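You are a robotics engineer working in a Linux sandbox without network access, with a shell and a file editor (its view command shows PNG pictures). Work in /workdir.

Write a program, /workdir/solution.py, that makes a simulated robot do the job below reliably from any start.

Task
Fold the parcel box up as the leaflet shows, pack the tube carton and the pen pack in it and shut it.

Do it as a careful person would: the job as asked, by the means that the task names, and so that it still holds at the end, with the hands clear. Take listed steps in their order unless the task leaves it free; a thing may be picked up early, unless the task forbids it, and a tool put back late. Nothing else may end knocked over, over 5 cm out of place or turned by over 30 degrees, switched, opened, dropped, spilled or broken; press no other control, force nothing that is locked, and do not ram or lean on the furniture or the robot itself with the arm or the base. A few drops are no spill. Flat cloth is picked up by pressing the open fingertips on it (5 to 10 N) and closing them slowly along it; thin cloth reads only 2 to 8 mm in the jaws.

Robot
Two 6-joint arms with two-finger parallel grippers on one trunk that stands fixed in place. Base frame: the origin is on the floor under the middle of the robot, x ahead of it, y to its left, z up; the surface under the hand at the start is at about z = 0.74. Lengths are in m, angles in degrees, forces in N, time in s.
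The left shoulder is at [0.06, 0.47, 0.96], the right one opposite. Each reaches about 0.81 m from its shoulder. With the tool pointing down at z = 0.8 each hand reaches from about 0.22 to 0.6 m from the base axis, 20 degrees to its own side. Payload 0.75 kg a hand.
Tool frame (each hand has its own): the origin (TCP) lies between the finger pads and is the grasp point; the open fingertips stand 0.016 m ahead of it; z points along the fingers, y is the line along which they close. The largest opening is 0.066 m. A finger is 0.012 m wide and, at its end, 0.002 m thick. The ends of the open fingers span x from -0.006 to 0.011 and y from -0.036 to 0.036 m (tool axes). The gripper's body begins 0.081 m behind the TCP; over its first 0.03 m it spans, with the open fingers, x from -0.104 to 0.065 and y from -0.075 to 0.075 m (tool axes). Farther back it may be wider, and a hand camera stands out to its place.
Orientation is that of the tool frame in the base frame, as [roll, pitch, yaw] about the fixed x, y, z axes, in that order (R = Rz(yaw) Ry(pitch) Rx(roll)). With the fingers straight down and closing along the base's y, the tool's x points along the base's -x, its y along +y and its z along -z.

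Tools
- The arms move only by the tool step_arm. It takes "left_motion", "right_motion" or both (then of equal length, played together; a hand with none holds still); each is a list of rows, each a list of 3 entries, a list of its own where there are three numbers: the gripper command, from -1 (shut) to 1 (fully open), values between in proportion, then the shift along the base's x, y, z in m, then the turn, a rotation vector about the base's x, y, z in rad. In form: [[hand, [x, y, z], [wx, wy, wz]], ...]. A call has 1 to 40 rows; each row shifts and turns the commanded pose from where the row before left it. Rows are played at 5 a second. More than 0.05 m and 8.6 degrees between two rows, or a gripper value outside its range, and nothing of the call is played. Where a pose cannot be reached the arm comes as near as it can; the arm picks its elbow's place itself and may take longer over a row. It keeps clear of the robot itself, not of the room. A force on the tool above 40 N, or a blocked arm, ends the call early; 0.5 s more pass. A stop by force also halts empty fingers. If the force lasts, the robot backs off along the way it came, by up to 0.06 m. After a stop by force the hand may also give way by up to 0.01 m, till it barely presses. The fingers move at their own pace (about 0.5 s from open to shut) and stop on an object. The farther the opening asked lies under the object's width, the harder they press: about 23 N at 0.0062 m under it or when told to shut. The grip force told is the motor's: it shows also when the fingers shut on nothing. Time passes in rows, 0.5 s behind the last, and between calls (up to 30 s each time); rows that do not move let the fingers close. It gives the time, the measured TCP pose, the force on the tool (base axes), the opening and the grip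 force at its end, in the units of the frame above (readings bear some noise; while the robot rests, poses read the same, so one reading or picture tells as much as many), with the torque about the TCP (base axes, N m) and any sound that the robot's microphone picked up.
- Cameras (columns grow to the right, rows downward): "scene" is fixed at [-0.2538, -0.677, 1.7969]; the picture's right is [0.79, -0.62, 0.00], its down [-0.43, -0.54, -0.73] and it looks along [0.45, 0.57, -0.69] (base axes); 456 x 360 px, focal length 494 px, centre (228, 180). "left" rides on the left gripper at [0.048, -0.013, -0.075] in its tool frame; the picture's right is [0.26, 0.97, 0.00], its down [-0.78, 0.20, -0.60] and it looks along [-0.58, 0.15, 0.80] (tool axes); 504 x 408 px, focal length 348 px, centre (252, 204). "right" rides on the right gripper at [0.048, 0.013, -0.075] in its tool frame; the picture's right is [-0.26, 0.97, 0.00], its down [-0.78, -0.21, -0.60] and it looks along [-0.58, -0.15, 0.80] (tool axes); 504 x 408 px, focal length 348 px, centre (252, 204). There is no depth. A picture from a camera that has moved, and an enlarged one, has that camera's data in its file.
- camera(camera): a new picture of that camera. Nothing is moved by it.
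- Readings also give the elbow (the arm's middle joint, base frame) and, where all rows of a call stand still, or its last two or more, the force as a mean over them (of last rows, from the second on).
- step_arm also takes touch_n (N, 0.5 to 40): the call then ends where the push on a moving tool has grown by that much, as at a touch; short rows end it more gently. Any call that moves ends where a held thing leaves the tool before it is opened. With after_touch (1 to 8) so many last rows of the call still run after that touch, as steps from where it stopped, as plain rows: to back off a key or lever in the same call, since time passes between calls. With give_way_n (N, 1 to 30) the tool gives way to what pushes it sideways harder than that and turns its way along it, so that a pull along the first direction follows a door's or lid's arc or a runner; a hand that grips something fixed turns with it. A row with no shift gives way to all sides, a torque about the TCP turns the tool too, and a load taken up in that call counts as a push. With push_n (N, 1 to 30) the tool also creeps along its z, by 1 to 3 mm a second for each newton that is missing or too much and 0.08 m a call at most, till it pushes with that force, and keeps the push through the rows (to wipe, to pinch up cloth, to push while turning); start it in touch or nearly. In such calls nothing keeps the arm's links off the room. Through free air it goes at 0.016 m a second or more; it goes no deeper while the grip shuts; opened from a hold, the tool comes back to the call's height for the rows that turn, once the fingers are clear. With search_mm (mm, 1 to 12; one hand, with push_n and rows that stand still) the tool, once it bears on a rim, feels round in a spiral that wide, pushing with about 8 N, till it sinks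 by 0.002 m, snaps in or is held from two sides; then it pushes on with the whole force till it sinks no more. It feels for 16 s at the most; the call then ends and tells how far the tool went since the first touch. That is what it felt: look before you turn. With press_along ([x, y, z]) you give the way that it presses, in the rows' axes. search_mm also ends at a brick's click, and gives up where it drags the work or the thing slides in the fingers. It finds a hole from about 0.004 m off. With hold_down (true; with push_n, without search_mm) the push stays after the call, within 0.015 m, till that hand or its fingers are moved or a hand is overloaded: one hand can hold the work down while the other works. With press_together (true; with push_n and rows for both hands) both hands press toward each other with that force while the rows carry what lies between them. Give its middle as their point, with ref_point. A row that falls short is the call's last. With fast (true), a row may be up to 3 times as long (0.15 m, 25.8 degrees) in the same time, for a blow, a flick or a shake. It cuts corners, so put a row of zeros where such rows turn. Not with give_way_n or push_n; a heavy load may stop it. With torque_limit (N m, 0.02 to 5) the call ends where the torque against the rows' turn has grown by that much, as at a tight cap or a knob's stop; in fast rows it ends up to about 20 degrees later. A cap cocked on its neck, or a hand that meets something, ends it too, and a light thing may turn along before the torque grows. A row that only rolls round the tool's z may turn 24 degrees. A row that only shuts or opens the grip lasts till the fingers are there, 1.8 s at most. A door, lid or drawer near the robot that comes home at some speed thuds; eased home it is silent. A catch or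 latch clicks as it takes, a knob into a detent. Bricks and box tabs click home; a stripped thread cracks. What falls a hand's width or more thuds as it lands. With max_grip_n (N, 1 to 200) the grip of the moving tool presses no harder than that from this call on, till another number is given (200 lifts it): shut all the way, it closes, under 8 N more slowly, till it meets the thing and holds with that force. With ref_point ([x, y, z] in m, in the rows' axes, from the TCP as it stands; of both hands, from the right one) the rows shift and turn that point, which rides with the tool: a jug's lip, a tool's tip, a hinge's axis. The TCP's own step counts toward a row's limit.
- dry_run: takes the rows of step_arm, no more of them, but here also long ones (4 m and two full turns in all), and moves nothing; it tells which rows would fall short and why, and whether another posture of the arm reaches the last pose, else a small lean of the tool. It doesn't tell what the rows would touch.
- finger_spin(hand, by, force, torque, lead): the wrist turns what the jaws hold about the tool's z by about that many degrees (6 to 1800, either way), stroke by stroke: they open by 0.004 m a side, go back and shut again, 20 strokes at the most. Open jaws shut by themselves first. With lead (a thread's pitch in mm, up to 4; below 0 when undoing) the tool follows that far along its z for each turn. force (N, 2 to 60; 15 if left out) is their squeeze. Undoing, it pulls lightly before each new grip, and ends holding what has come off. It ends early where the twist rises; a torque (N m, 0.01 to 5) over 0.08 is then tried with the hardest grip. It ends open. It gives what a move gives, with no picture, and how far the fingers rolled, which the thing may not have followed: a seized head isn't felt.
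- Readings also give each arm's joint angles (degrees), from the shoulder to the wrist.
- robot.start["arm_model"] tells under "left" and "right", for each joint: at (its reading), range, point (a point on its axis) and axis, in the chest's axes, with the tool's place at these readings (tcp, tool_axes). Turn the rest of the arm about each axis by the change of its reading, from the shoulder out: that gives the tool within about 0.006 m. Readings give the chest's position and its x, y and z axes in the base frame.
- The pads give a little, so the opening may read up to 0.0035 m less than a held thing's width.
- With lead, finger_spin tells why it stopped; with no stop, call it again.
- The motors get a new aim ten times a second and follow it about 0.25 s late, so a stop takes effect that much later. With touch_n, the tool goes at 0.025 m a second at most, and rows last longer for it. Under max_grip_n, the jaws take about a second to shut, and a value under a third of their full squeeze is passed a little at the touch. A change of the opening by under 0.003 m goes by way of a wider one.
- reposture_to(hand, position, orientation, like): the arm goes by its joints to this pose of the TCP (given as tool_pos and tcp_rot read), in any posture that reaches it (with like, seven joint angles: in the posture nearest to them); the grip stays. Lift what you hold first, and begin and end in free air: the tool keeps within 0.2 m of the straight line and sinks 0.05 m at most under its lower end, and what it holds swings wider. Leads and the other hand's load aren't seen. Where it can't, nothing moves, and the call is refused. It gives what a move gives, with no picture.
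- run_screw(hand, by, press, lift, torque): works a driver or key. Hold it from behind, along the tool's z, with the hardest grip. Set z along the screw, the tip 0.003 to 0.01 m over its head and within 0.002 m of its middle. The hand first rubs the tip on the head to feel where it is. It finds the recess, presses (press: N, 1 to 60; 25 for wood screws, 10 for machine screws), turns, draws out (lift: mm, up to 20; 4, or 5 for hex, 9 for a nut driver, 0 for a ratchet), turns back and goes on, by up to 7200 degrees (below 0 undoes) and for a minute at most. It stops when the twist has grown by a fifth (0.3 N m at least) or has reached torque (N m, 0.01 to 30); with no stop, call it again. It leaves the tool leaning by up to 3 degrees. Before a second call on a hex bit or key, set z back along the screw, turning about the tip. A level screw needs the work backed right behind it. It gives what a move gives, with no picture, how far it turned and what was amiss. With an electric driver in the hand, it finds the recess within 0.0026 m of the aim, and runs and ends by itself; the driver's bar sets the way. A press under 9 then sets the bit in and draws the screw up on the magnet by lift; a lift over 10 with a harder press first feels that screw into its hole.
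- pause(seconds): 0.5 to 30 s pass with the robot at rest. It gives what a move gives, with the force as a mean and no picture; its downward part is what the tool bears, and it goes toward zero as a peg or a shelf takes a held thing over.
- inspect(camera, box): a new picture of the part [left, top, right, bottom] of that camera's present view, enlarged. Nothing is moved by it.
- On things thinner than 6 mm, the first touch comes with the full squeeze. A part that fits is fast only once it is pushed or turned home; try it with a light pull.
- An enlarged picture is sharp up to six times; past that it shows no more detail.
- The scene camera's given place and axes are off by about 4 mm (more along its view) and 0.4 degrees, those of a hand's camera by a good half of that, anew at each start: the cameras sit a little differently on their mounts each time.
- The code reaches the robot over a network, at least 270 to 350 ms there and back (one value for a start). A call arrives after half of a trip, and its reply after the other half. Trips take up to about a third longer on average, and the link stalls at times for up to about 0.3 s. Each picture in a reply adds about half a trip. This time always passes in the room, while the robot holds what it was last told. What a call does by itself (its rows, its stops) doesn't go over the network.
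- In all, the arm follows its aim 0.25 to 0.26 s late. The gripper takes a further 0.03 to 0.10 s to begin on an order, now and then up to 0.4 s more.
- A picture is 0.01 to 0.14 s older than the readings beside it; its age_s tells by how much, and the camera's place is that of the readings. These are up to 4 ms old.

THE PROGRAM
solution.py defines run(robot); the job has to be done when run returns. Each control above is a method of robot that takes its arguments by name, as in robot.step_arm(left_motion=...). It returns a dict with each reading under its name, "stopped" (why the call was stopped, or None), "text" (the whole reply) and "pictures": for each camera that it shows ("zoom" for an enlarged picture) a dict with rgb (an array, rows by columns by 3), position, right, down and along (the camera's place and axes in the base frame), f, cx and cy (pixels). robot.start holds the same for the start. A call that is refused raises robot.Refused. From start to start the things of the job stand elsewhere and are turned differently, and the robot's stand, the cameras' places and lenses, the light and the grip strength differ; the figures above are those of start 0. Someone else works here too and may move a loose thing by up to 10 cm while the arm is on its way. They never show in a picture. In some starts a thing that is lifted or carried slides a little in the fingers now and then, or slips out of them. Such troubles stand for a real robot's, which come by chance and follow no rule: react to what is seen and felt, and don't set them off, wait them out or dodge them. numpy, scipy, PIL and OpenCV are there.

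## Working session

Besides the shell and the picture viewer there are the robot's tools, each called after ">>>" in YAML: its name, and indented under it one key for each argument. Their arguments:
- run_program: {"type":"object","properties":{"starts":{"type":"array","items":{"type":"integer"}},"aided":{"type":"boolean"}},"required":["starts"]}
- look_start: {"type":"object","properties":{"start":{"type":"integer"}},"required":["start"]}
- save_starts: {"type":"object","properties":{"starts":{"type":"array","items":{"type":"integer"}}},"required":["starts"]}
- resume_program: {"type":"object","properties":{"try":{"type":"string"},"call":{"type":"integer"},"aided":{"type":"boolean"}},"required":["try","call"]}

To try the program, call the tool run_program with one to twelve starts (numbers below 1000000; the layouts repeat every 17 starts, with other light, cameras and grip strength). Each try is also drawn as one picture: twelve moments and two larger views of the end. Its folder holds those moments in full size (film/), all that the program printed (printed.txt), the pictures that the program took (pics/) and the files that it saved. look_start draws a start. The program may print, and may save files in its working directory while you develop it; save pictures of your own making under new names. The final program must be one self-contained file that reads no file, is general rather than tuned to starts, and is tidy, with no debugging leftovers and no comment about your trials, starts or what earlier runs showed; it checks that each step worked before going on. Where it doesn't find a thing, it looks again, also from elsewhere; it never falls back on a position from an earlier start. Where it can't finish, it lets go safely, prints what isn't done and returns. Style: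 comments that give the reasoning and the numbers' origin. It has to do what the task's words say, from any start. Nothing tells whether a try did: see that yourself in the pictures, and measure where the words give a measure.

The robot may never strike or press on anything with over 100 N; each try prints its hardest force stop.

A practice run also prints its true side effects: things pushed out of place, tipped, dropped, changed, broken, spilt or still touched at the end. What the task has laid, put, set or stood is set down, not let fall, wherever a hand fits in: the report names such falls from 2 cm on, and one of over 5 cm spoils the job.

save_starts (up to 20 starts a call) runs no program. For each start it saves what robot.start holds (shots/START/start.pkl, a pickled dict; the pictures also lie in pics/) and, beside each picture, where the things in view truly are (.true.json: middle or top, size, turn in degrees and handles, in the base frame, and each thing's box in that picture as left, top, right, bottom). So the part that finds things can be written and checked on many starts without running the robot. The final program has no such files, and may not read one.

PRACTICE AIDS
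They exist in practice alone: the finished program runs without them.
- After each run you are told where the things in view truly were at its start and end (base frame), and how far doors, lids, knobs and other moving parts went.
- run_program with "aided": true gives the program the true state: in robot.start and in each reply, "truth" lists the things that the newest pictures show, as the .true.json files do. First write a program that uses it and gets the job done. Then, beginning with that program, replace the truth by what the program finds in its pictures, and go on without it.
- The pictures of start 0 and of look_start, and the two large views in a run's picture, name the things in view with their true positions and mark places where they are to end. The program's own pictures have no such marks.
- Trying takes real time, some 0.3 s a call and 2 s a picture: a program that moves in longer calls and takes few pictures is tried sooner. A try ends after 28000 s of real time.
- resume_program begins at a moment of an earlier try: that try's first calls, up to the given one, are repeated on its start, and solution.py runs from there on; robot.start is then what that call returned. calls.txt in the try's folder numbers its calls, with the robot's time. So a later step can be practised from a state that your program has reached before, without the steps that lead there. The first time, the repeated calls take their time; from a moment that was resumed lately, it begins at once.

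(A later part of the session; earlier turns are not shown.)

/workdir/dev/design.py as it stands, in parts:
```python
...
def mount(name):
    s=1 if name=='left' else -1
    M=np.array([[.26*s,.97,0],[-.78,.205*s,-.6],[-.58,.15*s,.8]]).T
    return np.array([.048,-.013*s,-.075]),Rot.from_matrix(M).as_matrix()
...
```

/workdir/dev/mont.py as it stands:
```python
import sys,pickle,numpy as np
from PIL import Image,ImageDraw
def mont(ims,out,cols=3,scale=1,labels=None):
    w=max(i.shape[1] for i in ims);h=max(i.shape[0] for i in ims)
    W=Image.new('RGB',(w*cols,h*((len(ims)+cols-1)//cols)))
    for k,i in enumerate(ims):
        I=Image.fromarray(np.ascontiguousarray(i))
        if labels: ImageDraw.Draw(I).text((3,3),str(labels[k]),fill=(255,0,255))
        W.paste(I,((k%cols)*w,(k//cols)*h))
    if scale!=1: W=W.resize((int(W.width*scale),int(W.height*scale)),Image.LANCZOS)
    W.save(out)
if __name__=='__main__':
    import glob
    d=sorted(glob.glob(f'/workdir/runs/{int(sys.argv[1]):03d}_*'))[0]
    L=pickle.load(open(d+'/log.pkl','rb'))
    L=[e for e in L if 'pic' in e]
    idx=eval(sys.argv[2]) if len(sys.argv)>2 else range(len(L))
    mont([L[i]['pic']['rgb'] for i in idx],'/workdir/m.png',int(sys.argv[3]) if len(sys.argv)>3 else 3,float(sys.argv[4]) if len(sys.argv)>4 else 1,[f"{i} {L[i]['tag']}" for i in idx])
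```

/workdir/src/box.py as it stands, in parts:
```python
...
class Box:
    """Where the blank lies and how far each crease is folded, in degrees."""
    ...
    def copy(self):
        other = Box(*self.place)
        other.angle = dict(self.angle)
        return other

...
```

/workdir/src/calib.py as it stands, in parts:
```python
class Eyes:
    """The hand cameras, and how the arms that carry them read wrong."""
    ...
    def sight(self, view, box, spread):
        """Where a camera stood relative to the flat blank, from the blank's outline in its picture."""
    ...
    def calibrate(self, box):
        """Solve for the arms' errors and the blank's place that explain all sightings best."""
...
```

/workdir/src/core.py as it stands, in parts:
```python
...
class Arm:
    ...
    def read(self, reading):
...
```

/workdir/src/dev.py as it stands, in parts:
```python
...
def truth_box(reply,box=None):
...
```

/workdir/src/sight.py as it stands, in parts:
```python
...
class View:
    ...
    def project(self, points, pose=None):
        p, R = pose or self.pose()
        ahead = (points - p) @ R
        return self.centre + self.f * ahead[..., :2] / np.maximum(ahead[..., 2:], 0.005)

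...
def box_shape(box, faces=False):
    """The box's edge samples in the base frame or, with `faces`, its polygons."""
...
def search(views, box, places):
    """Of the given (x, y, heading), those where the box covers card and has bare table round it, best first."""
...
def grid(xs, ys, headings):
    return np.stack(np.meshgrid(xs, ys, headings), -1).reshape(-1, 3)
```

>>> run_program:
  starts: [1,4,10,13,15,16]
  aided: true

```text
start 1: the program ran to its end; ended at 67 s after 35 calls; force stops 0; side effects: none; picture: runs/063_start1/film.png
truly, at the start (base frame, m): parcel box middle [0.424, 0.027, 0.741], turned 172.0 degrees; tube carton middle [0.349, 0.321, 0.749], turned -64.0 degrees; parcel box inside top [0.424, 0.025, 0.743], turned 172.0 degrees; pen pack middle [0.441, -0.358, 0.749], turned 44.0 degrees; parcel box right front ear middle [0.326, 0.148, 0.741], turned to -0.0 degrees (shut 90.0, open 0.0); parcel box inner wall middle [0.445, 0.181, 0.741], turned to 0.0 degrees (shut 90.0, open 0.0); parcel box wall top middle [0.442, 0.156, 0.741], turned to -0.0 degrees (shut 90.0, open 0.0); parcel box front wall middle [0.438, 0.13, 0.741], turned to -0.0 degrees (shut 90.0, open 0.0); parcel box right lid wing middle [0.294, -0.164, 0.741], turned to 0.0 degrees (shut 90.0, open 0.0); parcel box lid middle [0.398, -0.175, 0.741], turned to 0.0 degrees (shut 90.0, open 0.0); parcel box back wall middle [0.411, -0.077, 0.741], turned to -0.0 degrees (shut 90.0, open 0.0); parcel box left front ear middle [0.552, 0.117, 0.741], turned to -0.0 degrees (shut 90.0, open 0.0); parcel box lid flap middle [0.385, -0.269, 0.741], turned to 0.0 degrees (shut 90.0, open 0.0); parcel box left lid wing middle [0.501, -0.191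, 0.741], turned to 0.0 degrees (shut 90.0, open 0.0); parcel box left side middle [0.538, 0.012, 0.741], turned to 0.0 degrees (shut 90.0, open 0.0); parcel box left back ear middle [0.524, -0.091, 0.741], turned to 0.0 degrees (shut 90.0, open 0.0)
truly, at the end (base frame, m): parcel box middle [0.424, 0.027, 0.741], turned 172.0 degrees; tube carton middle [0.349, 0.321, 0.749], turned -64.0 degrees; parcel box inside top [0.424, 0.025, 0.743], turned 172.0 degrees; pen pack middle [0.441, -0.358, 0.749], turned 44.0 degrees; parcel box lid flap middle [0.385, -0.269, 0.741], turned to 0.0 degrees (shut 90.0, open 0.0); parcel box inner wall middle [0.445, 0.181, 0.741], turned to 0.0 degrees (shut 90.0, open 0.0); parcel box wall top middle [0.442, 0.156, 0.741], turned to -0.0 degrees (shut 90.0, open 0.0); parcel box front wall middle [0.438, 0.13, 0.741], turned to -0.0 degrees (shut 90.0, open 0.0); parcel box right front ear middle [0.326, 0.148, 0.741], turned to -0.0 degrees (shut 90.0, open 0.0); parcel box lid middle [0.398, -0.175, 0.741], turned to 0.0 degrees (shut 90.0, open 0.0); parcel box right lid wing middle [0.294, -0.164, 0.741], turned to 0.0 degrees (shut 90.0, open 0.0); parcel box left front ear middle [0.552, 0.117, 0.741], turned to -0.0 degrees (shut 90.0, open 0.0); parcel box left lid wing middle [0.501, -0.191, 0.741], turned to 0.0 degrees (shut 90.0, open 0.0); parcel box right side middle [0.311, 0.042, 0.741], turned to 0.0 degrees (shut 90.0, open 0.0); parcel box back wall middle [0.411, -0.077, 0.741], turned to -0.0 degrees (shut 90.0, open 0.0); parcel box left side middle [0.538, 0.012, 0.741], turned to 0.0 degrees (shut 90.0, open 0.0)
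truly, parts that move: parcel box right front ear turns from 90 (shut) to 0 (open) degrees: -0 at the start, -0 to -0 on the way, -0 at the end; parcel box inner wall turns from 90 (shut) to 0 (open) degrees: 0 at the start, 0 to 0 on the way, 0 at the end; parcel box wall top turns from 90 (shut) to 0 (open) degrees: -0 at the start, -0 to -0 on the way, -0 at the end; parcel box front wall turns from 90 (shut) to 0 (open) degrees: -0 at the start, -0 to -0 on the way, -0 at the end; parcel box right lid wing turns from 90 (shut) to 0 (open) degrees: 0 at the start, 0 to 0 on the way, 0 at the end; parcel box lid turns from 90 (shut) to 0 (open) degrees: 0 at the start, 0 to 0 on the way, 0 at the end; parcel box back wall turns from 90 (shut) to 0 (open) degrees: -0 at the start, -0 to -0 on the way, -0 at the end; parcel box left front ear turns from 90 (shut) to 0 (open) degrees: -0 at the start, -0 to -0 on the way, -0 at the end
t 65.4

start 4: the program ran to its end; ended at 68 s after 36 calls; force stops 0; side effects: none; picture: runs/063_start4/film.png
truly, at the start (base frame, m): parcel box middle [0.37, 0.096, 0.741], turned 147.0 degrees; tube carton middle [0.336, 0.452, 0.749], turned -32.0 degrees; parcel box inside top [0.369, 0.094, 0.743], turned 147.0 degrees; pen pack middle [0.405, -0.34, 0.749], turned -98.0 degrees; parcel box right front ear middle [0.332, 0.247, 0.741], turned to -0.0 degrees (shut 90.0, open 0.0); parcel box lid middle [0.259, -0.075, 0.741], turned to 0.0 degrees (shut 90.0, open 0.0); parcel box front wall middle [0.426, 0.183, 0.741], turned to -0.0 degrees (shut 90.0, open 0.0); parcel box wall top middle [0.44, 0.205, 0.741], turned to -0.0 degrees (shut 90.0, open 0.0); parcel box back wall middle [0.313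, 0.008, 0.741], turned to -0.0 degrees (shut 90.0, open 0.0); parcel box inner wall middle [0.454, 0.226, 0.741], turned to 0.0 degrees (shut 90.0, open 0.0); parcel box right side middle [0.274, 0.158, 0.741], turned to 0.0 degrees (shut 90.0, open 0.0); parcel box left lid wing middle [0.345, -0.134, 0.741], turned to 0.0 degrees (shut 90.0, open 0.0); parcel box lid flap middle [0.208, -0.154, 0.741], turned to 0.0 degrees (shut 90.0, open 0.0); parcel box left back ear middle [0.409, -0.053, 0.741], turned to 0.0 degrees (shut 90.0, open 0.0); parcel box right back ear middle [0.218, 0.07, 0.741], turned to 0.0 degrees (shut 90.0, open 0.0); parcel box left front ear middle [0.523, 0.124, 0.741], turned to -0.0 degrees (shut 90.0, open 0.0)
truly, at the end (base frame, m): parcel box middle [0.37, 0.096, 0.741], turned 147.0 degrees; tube carton middle [0.336, 0.452, 0.749], turned -32.0 degrees; parcel box inside top [0.369, 0.094, 0.743], turned 147.0 degrees; pen pack middle [0.405, -0.34, 0.749], turned -98.0 degrees; parcel box inner wall middle [0.454, 0.226, 0.741], turned to 0.0 degrees (shut 90.0, open 0.0); parcel box wall top middle [0.44, 0.205, 0.741], turned to -0.0 degrees (shut 90.0, open 0.0); parcel box lid flap middle [0.208, -0.154, 0.741], turned to 0.0 degrees (shut 90.0, open 0.0); parcel box left lid wing middle [0.345, -0.134, 0.741], turned to 0.0 degrees (shut 90.0, open 0.0); parcel box front wall middle [0.426, 0.183, 0.741], turned to -0.0 degrees (shut 90.0, open 0.0); parcel box right front ear middle [0.332, 0.247, 0.741], turned to -0.0 degrees (shut 90.0, open 0.0); parcel box lid middle [0.259, -0.075, 0.741], turned to 0.0 degrees (shut 90.0, open 0.0); parcel box left front ear middle [0.523, 0.124, 0.741], turned to -0.0 degrees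 (shut 90.0, open 0.0); parcel box left back ear middle [0.409, -0.053, 0.741], turned to 0.0 degrees (shut 90.0, open 0.0); parcel box right side middle [0.274, 0.158, 0.741], turned to 0.0 degrees (shut 90.0, open 0.0); parcel box back wall middle [0.313, 0.008, 0.741], turned to -0.0 degrees (shut 90.0, open 0.0); yellow painting shirt middle [0.64, 0.431, 0.778], its own corners (two of the hem, then the upper outer ends) [[0.662, 0.461, 0.745], [0.652, 0.403, 0.745], [0.672, 0.336, 0.745], [0.596, 0.481, 0.745]], the middle of its top edge [0.635, 0.396, 0.804], 17% lying open
truly, parts that move: parcel box right front ear turns from 90 (shut) to 0 (open) degrees: -0 at the start, -0 to -0 on the way, -0 at the end; parcel box lid turns from 90 (shut) to 0 (open) degrees: 0 at the start, 0 to 0 on the way, 0 at the end; parcel box front wall turns from 90 (shut) to 0 (open) degrees: -0 at the start, -0 to -0 on the way, -0 at the end; parcel box wall top turns from 90 (shut) to 0 (open) degrees: -0 at the start, -0 to -0 on the way, -0 at the end; parcel box back wall turns from 90 (shut) to 0 (open) degrees: -0 at the start, -0 to -0 on the way, -0 at the end; parcel box inner wall turns from 90 (shut) to 0 (open) degrees: 0 at the start, 0 to 0 on the way, 0 at the end; parcel box right side turns from 90 (shut) to 0 (open) degrees: 0 at the start, 0 to 0 on the way, 0 at the end; parcel box left lid wing turns from 90 (shut) to 0 (open) degrees: 0 at the start, 0 to 0 on the way, 0 at the end
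t 66.3

start 10: the program ran to its end; ended at 67 s after 36 calls; force stops 0; side effects: none; picture: runs/063_start10/film.png
truly, at the start (base frame, m): parcel box middle [0.289, 0.129, 0.741], turned 178.0 degrees; parcel box inside top [0.289, 0.128, 0.743], turned 178.0 degrees; pen pack middle [0.376, -0.247, 0.749], turned 85.0 degrees; parcel box back wall middle [0.285, 0.025, 0.741], turned to -0.0 degrees (shut 90.0, open 0.0); parcel box lid middle [0.281, -0.074, 0.741], turned to 0.0 degrees (shut 90.0, open 0.0); parcel box left lid wing middle [0.385, -0.081, 0.741], turned to 0.0 degrees (shut 90.0, open 0.0); parcel box left back ear middle [0.399, 0.021, 0.741], turned to 0.0 degrees (shut 90.0, open 0.0); parcel box lid flap middle [0.278, -0.168, 0.741], turned to 0.0 degrees (shut 90.0, open 0.0); parcel box left front ear middle [0.407, 0.232, 0.741], turned to -0.0 degrees (shut 90.0, open 0.0); yellow painting shirt middle [0.64, 0.481, 0.778], its own corners (two of the hem, then the upper outer ends) [[0.662, 0.511, 0.745], [0.652, 0.453, 0.745], [0.672, 0.386, 0.745], [0.596, 0.531, 0.745]], the middle of its top edge [0.635, 0.446, 0.804], 17% lying open; parcel box left side middle [0.403, 0.125, 0.741], turned to 0.0 degrees (shut 90.0, open 0.0); parcel box inner wall middle [0.295, 0.285, 0.741], turned to 0.0 degrees (shut 90.0, open 0.0); washing basket middle [0.645, 0.47, 0.77], turned -90.0 degrees; parcel box wall top middle [0.294, 0.259, 0.741], turned to -0.0 degrees (shut 90.0, open 0.0); parcel box front wall middle [0.293, 0.234, 0.741], turned to -0.0 degrees (shut 90.0, open 0.0); parcel box leaflet middle [0.669, 0.126, 0.873], turned -90.0 degrees
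truly, at the end (base frame, m): parcel box middle [0.289, 0.129, 0.741], turned 178.0 degrees; tube carton middle [0.357, 0.44, 0.749], turned -118.0 degrees; parcel box inside top [0.289, 0.128, 0.743], turned 178.0 degrees; pen pack middle [0.376, -0.247, 0.749], turned 85.0 degrees; parcel box lid flap middle [0.278, -0.168, 0.741], turned to 0.0 degrees (shut 90.0, open 0.0); parcel box inner wall middle [0.295, 0.285, 0.741], turned to 0.0 degrees (shut 90.0, open 0.0); parcel box wall top middle [0.294, 0.259, 0.741], turned to -0.0 degrees (shut 90.0, open 0.0); parcel box front wall middle [0.293, 0.234, 0.741], turned to -0.0 degrees (shut 90.0, open 0.0); parcel box lid middle [0.281, -0.074, 0.741], turned to 0.0 degrees (shut 90.0, open 0.0); parcel box left front ear middle [0.407, 0.232, 0.741], turned to -0.0 degrees (shut 90.0, open 0.0); parcel box left lid wing middle [0.385, -0.081, 0.741], turned to 0.0 degrees (shut 90.0, open 0.0); parcel box back wall middle [0.285, 0.025, 0.741], turned to -0.0 degrees (shut 90.0, open 0.0); parcel box left side middle [0.403, 0.125, 0.741], turned to 0.0 degrees (shut 90.0, open 0.0); parcel box left back ear middle [0.399, 0.021, 0.741], turned to 0.0 degrees (shut 90.0, open 0.0); yellow painting shirt middle [0.64, 0.481, 0.778], its own corners (two of the hem, then the upper outer ends) [[0.662, 0.511, 0.745], [0.652, 0.453, 0.745], [0.672, 0.386, 0.745], [0.596, 0.531, 0.745]], the middle of its top edge [0.635, 0.446, 0.804], 17% lying open; washing basket middle [0.645, 0.47, 0.77], turned -90.0 degrees
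truly, parts that move: parcel box back wall turns from 90 (shut) to 0 (open) degrees: -0 at the start, -0 to -0 on the way, -0 at the end; parcel box lid turns from 90 (shut) to 0 (open) degrees: 0 at the start, 0 to 0 on the way, 0 at the end; parcel box left lid wing turns from 90 (shut) to 0 (open) degrees: 0 at the start, 0 to 0 on the way, 0 at the end; parcel box left back ear turns from 90 (shut) to 0 (open) degrees: 0 at the start, 0 to 0 on the way, 0 at the end; parcel box lid flap turns from 90 (shut) to 0 (open) degrees: 0 at the start, 0 to 0 on the way, 0 at the end; parcel box left front ear turns from 90 (shut) to 0 (open) degrees: -0 at the start, -0 to -0 on the way, -0 at the end; parcel box left side turns from 90 (shut) to 0 (open) degrees: 0 at the start, 0 to 0 on the way, 0 at the end; parcel box inner wall turns from 90 (shut) to 0 (open) degrees: 0 at the start, 0 to 0 on the way, 0 at the end
t 66.2

start 13: the program ran to its end; ended at 65 s after 36 calls; force stops 0; side effects: none; picture: runs/063_start13/film.png
truly, at the start (base frame, m): parcel box middle [0.415, 0.093, 0.741], turned 170.0 degrees; tube carton middle [0.453, 0.344, 0.749], turned -149.0 degrees; parcel box inside top [0.414, 0.091, 0.743], turned 170.0 degrees; pen pack middle [0.489, -0.32, 0.749], turned -141.0 degrees; parcel box right front ear middle [0.32, 0.217, 0.741], turned to -0.0 degrees (shut 90.0, open 0.0); parcel box front wall middle [0.432, 0.196, 0.741], turned to -0.0 degrees (shut 90.0, open 0.0); parcel box wall top middle [0.437, 0.221, 0.741], turned to -0.0 degrees (shut 90.0, open 0.0); parcel box inner wall middle [0.441, 0.246, 0.741], turned to 0.0 degrees (shut 90.0, open 0.0); parcel box right side middle [0.302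, 0.112, 0.741], turned to 0.0 degrees (shut 90.0, open 0.0); parcel box left front ear middle [0.545, 0.179, 0.741], turned to -0.0 degrees (shut 90.0, open 0.0); parcel box right back ear middle [0.285, 0.01, 0.741], turned to 0.0 degrees (shut 90.0, open 0.0); parcel box left side middle [0.527, 0.074, 0.741], turned to 0.0 degrees (shut 90.0, open 0.0); parcel box back wall middle [0.397, -0.01, 0.741], turned to -0.0 degrees (shut 90.0, open 0.0); parcel box right lid wing middle [0.277, -0.093, 0.741], turned to 0.0 degrees (shut 90.0, open 0.0); parcel box lid middle [0.381, -0.107, 0.741], turned to 0.0 degrees (shut 90.0, open 0.0); parcel box left back ear middle [0.51, -0.028, 0.741], turned to 0.0 degrees (shut 90.0, open 0.0)
truly, at the end (base frame, m): parcel box middle [0.415, 0.093, 0.741], turned 170.0 degrees; tube carton middle [0.453, 0.344, 0.749], turned -149.0 degrees; parcel box inside top [0.414, 0.091, 0.743], turned 170.0 degrees; pen pack middle [0.489, -0.32, 0.749], turned -141.0 degrees; parcel box lid flap middle [0.365, -0.2, 0.741], turned to 0.0 degrees (shut 90.0, open 0.0); parcel box inner wall middle [0.441, 0.246, 0.741], turned to 0.0 degrees (shut 90.0, open 0.0); parcel box wall top middle [0.437, 0.221, 0.741], turned to -0.0 degrees (shut 90.0, open 0.0); parcel box front wall middle [0.432, 0.196, 0.741], turned to -0.0 degrees (shut 90.0, open 0.0); parcel box right front ear middle [0.32, 0.217, 0.741], turned to -0.0 degrees (shut 90.0, open 0.0); parcel box lid middle [0.381, -0.107, 0.741], turned to 0.0 degrees (shut 90.0, open 0.0); parcel box left front ear middle [0.545, 0.179, 0.741], turned to -0.0 degrees (shut 90.0, open 0.0); parcel box left lid wing middle [0.483, -0.128, 0.741], turned to 0.0 degrees (shut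 90.0, open 0.0); parcel box right lid wing middle [0.277, -0.093, 0.741], turned to 0.0 degrees (shut 90.0, open 0.0); parcel box right side middle [0.302, 0.112, 0.741], turned to 0.0 degrees (shut 90.0, open 0.0); parcel box back wall middle [0.397, -0.01, 0.741], turned to -0.0 degrees (shut 90.0, open 0.0); parcel box left side middle [0.527, 0.074, 0.741], turned to 0.0 degrees (shut 90.0, open 0.0)
truly, parts that move: parcel box right front ear turns from 90 (shut) to 0 (open) degrees: -0 at the start, -0 to -0 on the way, -0 at the end; parcel box front wall turns from 90 (shut) to 0 (open) degrees: -0 at the start, -0 to -0 on the way, -0 at the end; parcel box wall top turns from 90 (shut) to 0 (open) degrees: -0 at the start, -0 to -0 on the way, -0 at the end; parcel box inner wall turns from 90 (shut) to 0 (open) degrees: 0 at the start, 0 to 0 on the way, 0 at the end; parcel box right side turns from 90 (shut) to 0 (open) degrees: 0 at the start, 0 to 0 on the way, 0 at the end; parcel box left front ear turns from 90 (shut) to 0 (open) degrees: -0 at the start, -0 to -0 on the way, -0 at the end; parcel box right back ear turns from 90 (shut) to 0 (open) degrees: 0 at the start, 0 to 0 on the way, 0 at the end; parcel box left side turns from 90 (shut) to 0 (open) degrees: 0 at the start, 0 to 0 on the way, 0 at the end
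t 63.9

start 15: the program ran to its end; ended at 66 s after 36 calls; force stops 0; side effects: none; picture: runs/063_start15/film.png
truly, at the start (base frame, m): parcel box middle [0.41, -0.077, 0.741], turned 30.0 degrees; tube carton middle [0.329, 0.355, 0.749], turned -30.0 degrees; parcel box inside top [0.409, -0.075, 0.743], turned 30.0 degrees; pen pack middle [0.338, -0.344, 0.749], turned -99.0 degrees; parcel box left side middle [0.311, -0.134, 0.741], turned to 0.0 degrees (shut 90.0, open 0.0); parcel box left front ear middle [0.365, -0.226, 0.741], turned to -0.0 degrees (shut 90.0, open 0.0); parcel box left back ear middle [0.259, -0.045, 0.741], turned to 0.0 degrees (shut 90.0, open 0.0); parcel box front wall middle [0.462, -0.167, 0.741], turned to -0.0 degrees (shut 90.0, open 0.0); parcel box lid middle [0.307, 0.099, 0.741], turned to 0.0 degrees (shut 90.0, open 0.0); parcel box left lid wing middle [0.215, 0.049, 0.741], turned to 0.0 degrees (shut 90.0, open 0.0); parcel box back wall middle [0.357, 0.013, 0.741], turned to -0.0 degrees (shut 90.0, open 0.0); parcel box wall top middle [0.475, -0.189, 0.741], turned to -0.0 degrees (shut 90.0, open 0.0); parcel box inner wall middle [0.488, -0.211, 0.741], turned to 0.0 degrees (shut 90.0, open 0.0); parcel box lid flap middle [0.259, 0.18, 0.741], turned to 0.0 degrees (shut 90.0, open 0.0); parcel box right lid wing middle [0.395, 0.154, 0.741], turned to 0.0 degrees (shut 90.0, open 0.0); parcel box right back ear middle [0.455, 0.07, 0.741], turned to 0.0 degrees (shut 90.0, open 0.0)
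truly, at the end (base frame, m): parcel box middle [0.41, -0.077, 0.741], turned 30.0 degrees; tube carton middle [0.329, 0.355, 0.749], turned -30.0 degrees; parcel box inside top [0.409, -0.075, 0.743], turned 30.0 degrees; pen pack middle [0.338, -0.344, 0.749], turned -99.0 degrees; parcel box lid flap middle [0.259, 0.18, 0.741], turned to 0.0 degrees (shut 90.0, open 0.0); parcel box inner wall middle [0.488, -0.211, 0.741], turned to 0.0 degrees (shut 90.0, open 0.0); parcel box wall top middle [0.475, -0.189, 0.741], turned to -0.0 degrees (shut 90.0, open 0.0); parcel box front wall middle [0.462, -0.167, 0.741], turned to -0.0 degrees (shut 90.0, open 0.0); parcel box left front ear middle [0.365, -0.226, 0.741], turned to -0.0 degrees (shut 90.0, open 0.0); parcel box lid middle [0.307, 0.099, 0.741], turned to 0.0 degrees (shut 90.0, open 0.0); parcel box right lid wing middle [0.395, 0.154, 0.741], turned to 0.0 degrees (shut 90.0, open 0.0); parcel box right front ear middle [0.562, -0.111, 0.741], turned to -0.0 degrees (shut 90.0, open 0.0); parcel box left lid wing middle [0.215, 0.049, 0.741], turned to 0.0 degrees (shut 90.0, open 0.0); washing basket middle [0.695, -0.33, 0.77], turned -90.0 degrees; blue painting shirt middle [0.7, -0.341, 0.778], its own corners (two of the hem, then the upper outer ends) [[0.678, -0.371, 0.745], [0.688, -0.313, 0.745], [0.668, -0.246, 0.745], [0.744, -0.391, 0.745]], the middle of its top edge [0.705, -0.306, 0.804], 18% lying open; parcel box left side middle [0.311, -0.134, 0.741], turned to 0.0 degrees (shut 90.0, open 0.0)
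truly, parts that move: parcel box left side turns from 90 (shut) to 0 (open) degrees: 0 at the start, 0 to 0 on the way, 0 at the end; parcel box left front ear turns from 90 (shut) to 0 (open) degrees: -0 at the start, -0 to -0 on the way, -0 at the end; parcel box left back ear turns from 90 (shut) to 0 (open) degrees: 0 at the start, 0 to 0 on the way, 0 at the end; parcel box front wall turns from 90 (shut) to 0 (open) degrees: -0 at the start, -0 to -0 on the way, -0 at the end; parcel box lid turns from 90 (shut) to 0 (open) degrees: 0 at the start, 0 to 0 on the way, 0 at the end; parcel box left lid wing turns from 90 (shut) to 0 (open) degrees: 0 at the start, 0 to 0 on the way, 0 at the end; parcel box back wall turns from 90 (shut) to 0 (open) degrees: -0 at the start, -0 to -0 on the way, -0 at the end; parcel box wall top turns from 90 (shut) to 0 (open) degrees: -0 at the start, -0 to -0 on the way, -0 at the end
t 64.9

start 16: the program ran to its end; ended at 64 s after 35 calls; force stops 0; side effects: none; picture: runs/063_start16/film.png
truly, at the start (base frame, m): parcel box middle [0.444, -0.094, 0.741], turned -6.0 degrees; tube carton middle [0.354, 0.364, 0.749], turned -139.0 degrees; parcel box inside top [0.445, -0.092, 0.743], turned -6.0 degrees; pen pack middle [0.421, -0.434, 0.749], turned -175.0 degrees; parcel box inner wall middle [0.428, -0.249, 0.741], turned to 0.0 degrees (shut 90.0, open 0.0); parcel box wall top middle [0.431, -0.223, 0.741], turned to -0.0 degrees (shut 90.0, open 0.0); parcel box front wall middle [0.433, -0.198, 0.741], turned to -0.0 degrees (shut 90.0, open 0.0); parcel box left lid wing middle [0.362, 0.122, 0.741], turned to 0.0 degrees (shut 90.0, open 0.0); parcel box left side middle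 [0.331, -0.082, 0.741], turned to 0.0 degrees (shut 90.0, open 0.0); parcel box left back ear middle [0.342, 0.021, 0.741], turned to 0.0 degrees (shut 90.0, open 0.0); parcel box lid middle [0.466, 0.108, 0.741], turned to 0.0 degrees (shut 90.0, open 0.0); parcel box right front ear middle [0.547, -0.212, 0.741], turned to -0.0 degrees (shut 90.0, open 0.0); parcel box back wall middle [0.455, 0.01, 0.741], turned to -0.0 degrees (shut 90.0, open 0.0); parcel box lid flap middle [0.475, 0.202, 0.741], turned to 0.0 degrees (shut 90.0, open 0.0); parcel box right side middle [0.558, -0.106, 0.741], turned to 0.0 degrees (shut 90.0, open 0.0); parcel box right lid wing middle [0.569, 0.1, 0.741], turned to 0.0 degrees (shut 90.0, open 0.0)
truly, at the end (base frame, m): parcel box middle [0.444, -0.094, 0.741], turned -6.0 degrees; tube carton middle [0.354, 0.364, 0.749], turned -139.0 degrees; parcel box inside top [0.445, -0.092, 0.743], turned -6.0 degrees; pen pack middle [0.421, -0.434, 0.749], turned -175.0 degrees; parcel box lid flap middle [0.475, 0.202, 0.741], turned to 0.0 degrees (shut 90.0, open 0.0); parcel box inner wall middle [0.428, -0.249, 0.741], turned to 0.0 degrees (shut 90.0, open 0.0); parcel box wall top middle [0.431, -0.223, 0.741], turned to -0.0 degrees (shut 90.0, open 0.0); parcel box front wall middle [0.433, -0.198, 0.741], turned to -0.0 degrees (shut 90.0, open 0.0); parcel box lid middle [0.466, 0.108, 0.741], turned to 0.0 degrees (shut 90.0, open 0.0); parcel box left front ear middle [0.32, -0.188, 0.741], turned to -0.0 degrees (shut 90.0, open 0.0); parcel box left lid wing middle [0.362, 0.122, 0.741], turned to 0.0 degrees (shut 90.0, open 0.0); parcel box right front ear middle [0.547, -0.212, 0.741], turned to -0.0 degrees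 (shut 90.0, open 0.0); parcel box right lid wing middle [0.569, 0.1, 0.741], turned to 0.0 degrees (shut 90.0, open 0.0); parcel box back wall middle [0.455, 0.01, 0.741], turned to -0.0 degrees (shut 90.0, open 0.0); yellow painting shirt middle [0.689, 0.381, 0.778], its own corners (two of the hem, then the upper outer ends) [[0.712, 0.411, 0.745], [0.702, 0.353, 0.745], [0.721, 0.287, 0.745], [0.646, 0.432, 0.745]], the middle of its top edge [0.685, 0.346, 0.804], 17% lying open; parcel box left side middle [0.331, -0.082, 0.741], turned to 0.0 degrees (shut 90.0, open 0.0)
truly, parts that move: parcel box inner wall turns from 90 (shut) to 0 (open) degrees: 0 at the start, 0 to 0 on the way, 0 at the end; parcel box wall top turns from 90 (shut) to 0 (open) degrees: -0 at the start, -0 to -0 on the way, -0 at the end; parcel box front wall turns from 90 (shut) to 0 (open) degrees: -0 at the start, -0 to -0 on the way, -0 at the end; parcel box left lid wing turns from 90 (shut) to 0 (open) degrees: 0 at the start, 0 to 0 on the way, 0 at the end; parcel box left side turns from 90 (shut) to 0 (open) degrees: 0 at the start, 0 to 0 on the way, 0 at the end; parcel box left back ear turns from 90 (shut) to 0 (open) degrees: 0 at the start, 0 to 0 on the way, 0 at the end; parcel box lid turns from 90 (shut) to 0 (open) degrees: 0 at the start, 0 to 0 on the way, 0 at the end; parcel box right front ear turns from 90 (shut) to 0 (open) degrees: -0 at the start, -0 to -0 on the way, -0 at the end
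t 62.8
```

```bash
ls /workdir/runs | tail -7
```

```text
061_start1
063_start1
063_start10
063_start13
063_start15
063_start16
063_start4
```

```bash
cd /workdir
cat > dev/rp.py <<'E'
"""replay helpers: load src files and a run's log"""
import sys,pickle,glob,numpy as np,time
sys.path.insert(0,'/workdir/dev')
from mont import mont
def load(files,G=None):
    G={} if G is None else G
    exec(compile(''.join(open(f'/workdir/src/{f}.py').read() for f in files),'src','exec'),G); return G
def getlog(run,k): return pickle.load(open(glob.glob(f'/workdir/runs/{run:03d}_start{k}')[0]+'/log.pkl','rb'))
class Rb: pass
def mkrig(G,k,start=None):
    rb=Rb(); rb.start=start or pickle.load(open(f'/workdir/shots/{k}/start.pkl','rb')); return G['Rig'](rb)
def view_of(G,rig,e):
    a=rig.arms[e['cam']]; a.read(e['read']); v=G['View'](a,e['pic']); v.pic=e['pic']; v.e=e; return v
def known(L):
    K={}
    for e in L:
        for t in e['truth'] or []: K[t['name']]=t
    return K
def overlay(G,v,pairs,faces,pose=None,feature=None,im=None,reach=4):
    import cv2
    pose=pose or v.pose(); im=v.pic['rgb'].copy() if im is None else im
    w,n,f=G['find_edges'](v,pose,pairs,faces,v.tint if feature is None else feature,reach)
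    q=v.project(pairs[w,0],pose); m=(q*n).sum(1)-f
    for p,d in zip(q,m): cv2.circle(im,(int(round(p[0])),int(round(p[1]))),1,(0,200,0) if abs(d)<1.5 else (255,0,255),-1)
    return im
E
cat > dev/c1.py <<'E'
from rp import *
G=load(['core','box','sight','calib','fold','dev']); globals().update({k:v for k,v in G.items() if k[0]!='_' and k not in('load',)})
np.set_printoptions(precision=2,suppress=True,linewidth=200)
for k in map(int,sys.argv[1:]):
    L=getlog(63,k); rig=mkrig(G,k); eyes=Eyes(rig); P=[e for e in L if 'pic' in e]
    tb=truth_box({'truth':list(known(L).values())})
    t=time.time(); V=[view_of(G,rig,e) for e in P]; t1=time.time()
    pl=search(V[:4],Box(0,0,1.5),grid(np.arange(.2,.6,.02),np.arange(-.36,.37,.02),np.radians(np.arange(-175,180,10))))
    print(k,'true',tb.place,'found',pl[0],[p for p in pl if abs(p[2]-pl[0,2])>1.5][0],t1-t,time.time()-t1)
    box=Box(*pl[0]); ims=[]
    for i,v in enumerate(V):
        if i<2: continue
        t=time.time(); f=eyes.sight(v,box,(.02,.06) if i<6 else (.008,.025))
        ok=f.matched>40 and f.share>.5
        if ok: eyes.sightings.append(f); r=eyes.calibrate(box)
        print(i,v.arm.name[0],f.matched,round(f.share,2),f.x[:3]*1e3,np.degrees(f.x[3:]),ok,round(time.time()-t,1))
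        ims.append(overlay(G,v,box_shape(f.box),box_shape(f.box,True),f.pose))
    print('res',r); print('place err',(box.place-tb.place)*[1e3,1e3,57.3])
    for a in rig.arms.values(): print(np.degrees(a.offsets),a.mount[:3]*1e3,np.degrees(a.mount[3:]))
    mont(ims,'/workdir/m.png',4,.8)
E
cd dev; python3 c1.py 1
```

```text
1 true [0.42 0.03 1.43] found [0.42 0.02 1.48] [ 0.42 -0.1  -1.66] 0.11230802536010742 1.1607353687286377
2 l 217 1.0 [-10.44 -14.17  -3.76] [ 0.38 -1.55  1.84] True 0.1
3 r 287 1.0 [ 7.16  2.97 -1.  ] [ 0.71 -0.67  1.  ] True 0.2
4 l 64 1.0 [-1.45  0.41  2.41] [ 0.2  -0.07  0.09] True 0.2
5 r 59 0.91 [-2.8   1.33 -0.23] [-0.3  -0.06  0.26] True 0.2
6 l 105 0.99 [ 0.07 -1.87  0.87] [0.42 0.38 0.01] True 0.2
7 r 125 1.0 [ 2.54 -0.69  0.26] [-0.26 -0.14 -0.  ] True 0.2
8 l 132 0.89 [-0.31 -0.12  0.43] [0.32 0.06 0.03] True 0.2
9 r 154 0.88 [-0.05  0.43  0.73] [-0.27 -0.1  -0.04] True 0.2
10 l 268 0.95 [0.46 0.14 0.26] [-0.17 -0.01 -0.02] True 0.3
11 r 253 1.0 [-0.22  1.32 -0.36] [ 0.19  0.05 -0.04] True 0.3
12 l 249 1.0 [-0.11 -0.08  0.13] [-0.13 -0.01 -0.01] True 0.3
13 r 262 1.0 [ 0.02  0.28 -0.21] [ 0.14  0.01 -0.01] True 0.3
14 l 193 1.0 [ 0.39 -1.64  0.86] [ 0.19  0.09 -0.04] True 0.3
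15 r 259 1.0 [-0.38  0.68 -0.01] [-0.03 -0.09 -0.15] True 0.3
16 l 68 0.96 [-1.59 -1.48  0.89] [ 0.46 -0.14  0.34] True 0.3
17 r 86 0.98 [-0.21  0.68  0.58] [ 0.08  0.05 -0.08] True 0.4
18 l 85 0.96 [-1.55  0.49 -0.2 ] [-0.04 -0.24  0.16] True 0.3
19 r 90 1.0 [-1.   -0.16  0.13] [ 0.13 -0.02 -0.02] True 0.3
res [1.16 1.51 1.24 0.33 1.06 0.89 1.75 1.12 0.66 0.53 0.97 0.72 1.17 1.17 1.43 0.71 0.68 0.97]
place err [ 2.61 -0.95  0.57]
[-0.37  0.25 -0.2   1.35 -0.39  0.58] [-0.27  1.02  0.4 ] [ 0.01 -0.14 -0.09]
[ 0.23 -0.   -0.07 -0.42 -0.86  0.06] [-0.59 -1.73 -0.46] [0.1  0.   0.01]
```

View /workdir/m.png

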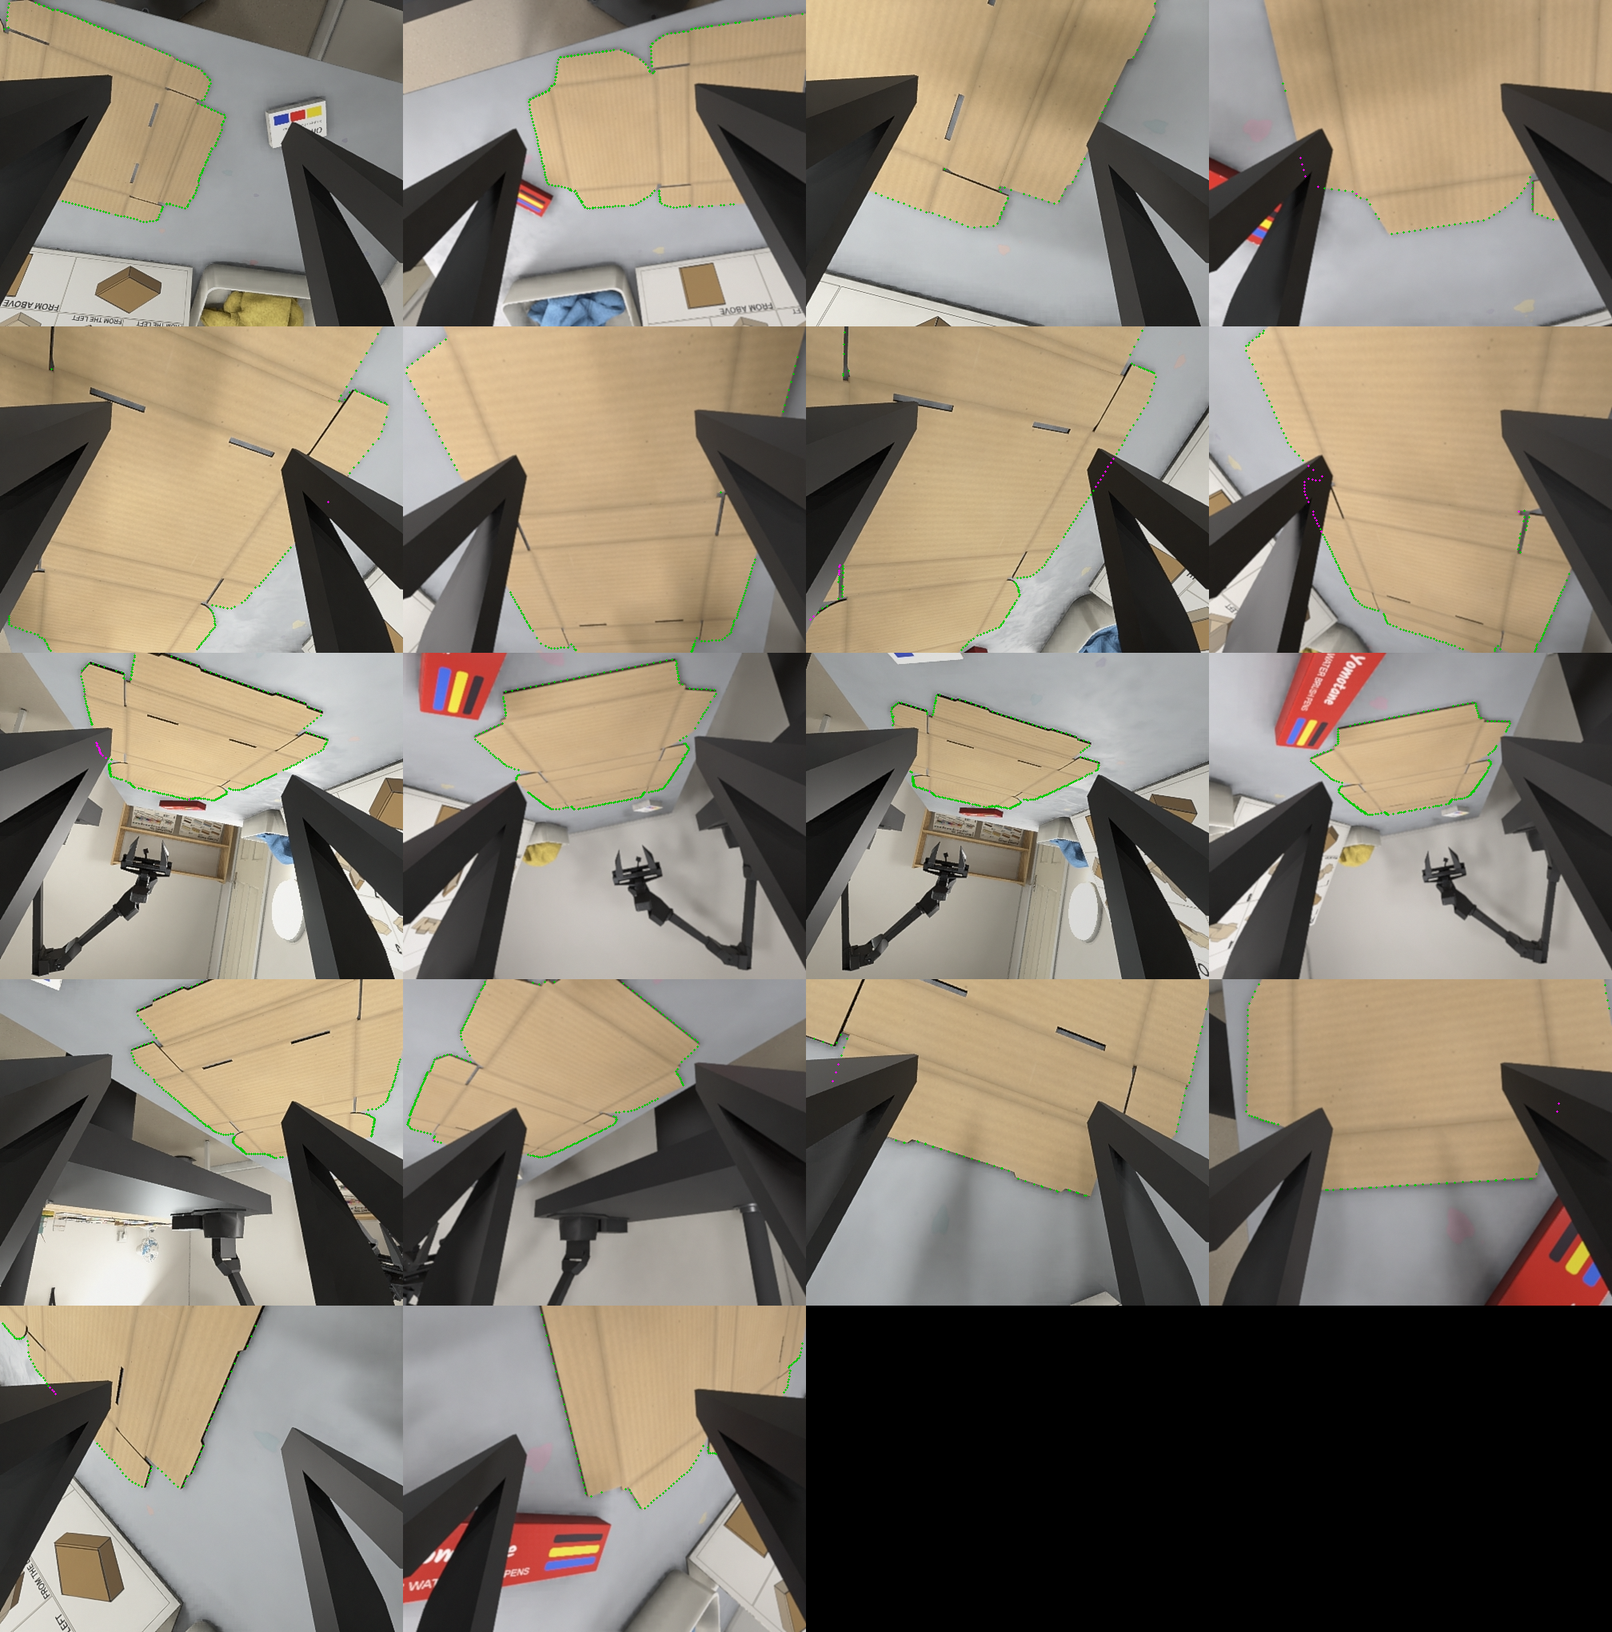

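```bash
cd /workdir/dev; python3 c1.py 4 10 13 15 16 | grep -v "True 0"; python3 - <<'E'
from rp import *
import cv2
L=getlog(63,1); P=[e['pic']['rgb'] for e in L if 'pic' in e]
z=lambda i,x,y:cv2.resize(P[i][y:y+70,x:x+100],None,fx=5,fy=5,interpolation=cv2.INTER_NEAREST)
mont([z(10,200,0),z(10,340,50),z(18,250,20),z(16,90,170),z(6,400,50),z(11,260,0)],'/workdir/m.png',3)
E
```

```text
4 true [0.37 0.1  0.99] found [0.38 0.1  1.13] [ 0.32 -0.02 -2.01] 0.11392784118652344 1.1653668880462646
res [1.16 0.99 0.51 0.68 0.87 0.94 0.72 0.95 0.71 0.3  1.05 0.7  0.75 1.1  0.73 0.28 0.44 0.62]
place err [ 0.86 -1.93 -0.08]
[-0.08  0.44 -0.51 -0.46 -0.38  2.84] [ 1.32 -0.38  3.11] [-0.04  0.12  0.1 ]
[-0.85  0.09 -0.14  1.64  0.26  0.03] [-2.09 -3.01  0.28] [ 0.02 -0.21 -0.11]
10 true [0.29 0.13 1.54] found [ 0.3   0.   -1.66] [0.32 0.12 1.83] 0.12662672996520996 0.8249995708465576
2 l 50 0.38 [ 5.26  4.91 -1.2 ] [ 0.76 -0.37 -1.59] False 0.1
3 r 40 0.37 [-3.88  1.19 -0.5 ] [ 0.28  0.76 -1.06] False 0.1
4 l 31 0.46 [10.08  2.93  3.53] [ 1.61 -1.34 -2.24] False 0.1
5 r 14 0.18 [-0.    5.28 -0.97] [0.61 0.07 0.16] False 0.1
6 l 21 0.19 [1.67 2.82 1.77] [ 0.1  -0.12  0.35] False 0.1
7 r 17 0.12 [1.29 0.97 2.57] [ 0.74 -0.41 -0.34] False 0.1
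8 l 38 0.34 [3.67 0.66 4.12] [-1.   -0.82  1.04] False 0.1
9 r 33 0.25 [ 4.88 -0.74 -0.06] [-0.25 -0.61 -1.24] False 0.1
10 l 67 0.24 [1.05 0.16 0.9 ] [-0.13 -0.22  0.72] False 0.1
11 r 83 0.4 [1.72 6.09 2.81] [-1.01  0.12  0.11] False 0.1
12 l 86 0.29 [ 2.    5.58 -5.48] [-0.69 -0.2   0.85] False 0.1
13 r 90 0.39 [1.42 4.44 4.3 ] [-1.    0.36  0.21] False 0.1
14 l 39 0.18 [ 1.55 -0.83  0.18] [-0.25 -0.09  0.43] False 0.1
15 r 55 0.26 [ 0.85  9.91 -3.96] [-1.39 -0.68 -0.33] False 0.1
16 l 10 0.13 [ 0.48  5.45 -0.17] [ 0.54 -0.05 -0.08] False 0.1
17 r 30 0.58 [0.05 8.48 0.76] [ 0.88  0.06 -1.29] False 0.1
18 l 33 0.31 [4.2  1.08 3.85] [-1.06 -0.75  1.19] False 0.1
19 r 29 0.29 [ 0.34  0.45 -1.26] [-0.38  0.24 -0.14] False 0.1
res [1.16 0.99 0.51 0.68 0.87 0.94 0.72 0.95 0.71 0.3  1.05 0.7  0.75 1.1  0.73 0.28 0.44 0.62]
place err [  11.   -129.   -183.01]
[0. 0. 0. 0. 0. 0.] [0. 0. 0.] [0. 0. 0.]
[0. 0. 0. 0. 0. 0.] [0. 0. 0.] [0. 0. 0.]
13 true [0.41 0.09 1.4 ] found [0.42 0.1  1.48] [ 0.4  -0.04 -1.66] 0.07803702354431152 0.7739717960357666
res [1.03 1.3  1.04 0.34 0.32 0.76 0.62 0.74 0.29 0.67 0.39 0.99 0.44 0.9  0.55 0.51 0.56 0.71]
place err [ 3.33 -3.11  0.09]
[ 0.15  0.11 -0.18 -1.25 -1.27  0.58] [ 0.24  1.41 -0.09] [-0.09 -0.03 -0.02]
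[-0.75  0.01 -0.18  1.17  0.12  4.13] [-0.22 -0.48  0.27] [-0.02  0.03  0.06]
15 true [ 0.41 -0.08 -1.05] found [0.34 0.04 2.18] [ 0.42 -0.06 -0.96] 0.07732009887695312 0.8459432125091553
2 l 61 0.45 [  5.13 -10.39  -5.71] [-0.55 -0.8  -0.13] False 0.1
3 r 67 0.31 [0.77 0.69 3.66] [ 0.28 -0.92  2.75] False 0.1
4 l 26 0.41 [ 3.43 -5.19 -3.31] [ 0.33 -0.2   0.11] False 0.1
5 r 26 0.29 [-0.93  0.06 10.1 ] [ 0.85 -0.5  -0.93] False 0.1
6 l 15 0.17 [-2.41 -1.2   0.93] [-0.3   0.29 -0.35] False 0.1
7 r 20 0.15 [2.7  1.82 4.48] [ 0.79 -0.51 -0.4 ] False 0.1
8 l 55 0.41 [ 1.17 -0.39  2.49] [-0.74 -0.85 -0.16] False 0.1
9 r 20 0.2 [1.92 1.4  2.88] [ 0.47 -0.44 -0.13] False 0.1
10 l 93 0.38 [ 0.77  0.18 -6.53] [ 1.56  0.15 -0.57] False 0.1
11 r 26 0.13 [2.93 1.01 3.67] [ 1.28  0.02 -1.03] False 0.1
12 l 73 0.36 [-0.88  0.11 -5.46] [ 1.75  0.04 -0.71] False 0.1
13 r 16 0.08 [ 1.51 -2.   -3.24] [-0.7   0.02 -0.34] False 0.1
14 l 42 0.34 [-1.22 -1.75 -1.61] [ 0.87 -0.07  0.99] False 0.1
15 r 29 0.13 [-1.61 -0.16  2.8 ] [0.69 0.79 0.19] False 0.1
16 l 15 0.28 [-1.34 -2.89  2.84] [-0.57  0.35  0.1 ] False 0.1
17 r 18 0.19 [ 5.37 -7.67 -0.28] [-0.77 -0.52 -0.41] False 0.1
18 l 40 0.31 [-1.87  2.57 -2.78] [ 0.55  0.75 -0.39] False 0.1
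19 r 19 0.28 [ 6.94 -2.01  4.27] [ 0.57 -0.83 -1.17] False 0.1
res [1.03 1.3  1.04 0.34 0.32 0.76 0.62 0.74 0.29 0.67 0.39 0.99 0.44 0.9  0.55 0.51 0.56 0.71]
place err [-70.   117.   185.01]
[0. 0. 0. 0. 0. 0.] [0. 0. 0.] [0. 0. 0.]
[0. 0. 0. 0. 0. 0.] [0. 0. 0.] [0. 0. 0.]
16 true [ 0.44 -0.09 -1.68] found [ 0.44 -0.1  -1.66] [0.46 0.04 1.48] 0.07557487487792969 0.9192771911621094
res [1.47 1.44 0.34 1.12 0.51 1.21 0.71 0.84 0.53 0.69 0.75 0.62 0.44 0.71 0.35 0.74 0.44 0.58]
place err [0.62 2.43 0.39]
[0.08 0.03 0.02 0.67 0.42 1.03] [0.02 1.88 4.12] [0.07 0.01 0.02]
[ 1.09  0.15 -0.32 -1.59 -0.92 -4.02] [-0.62  0.97 -2.08] [-0.13  0.08  0.03]
```

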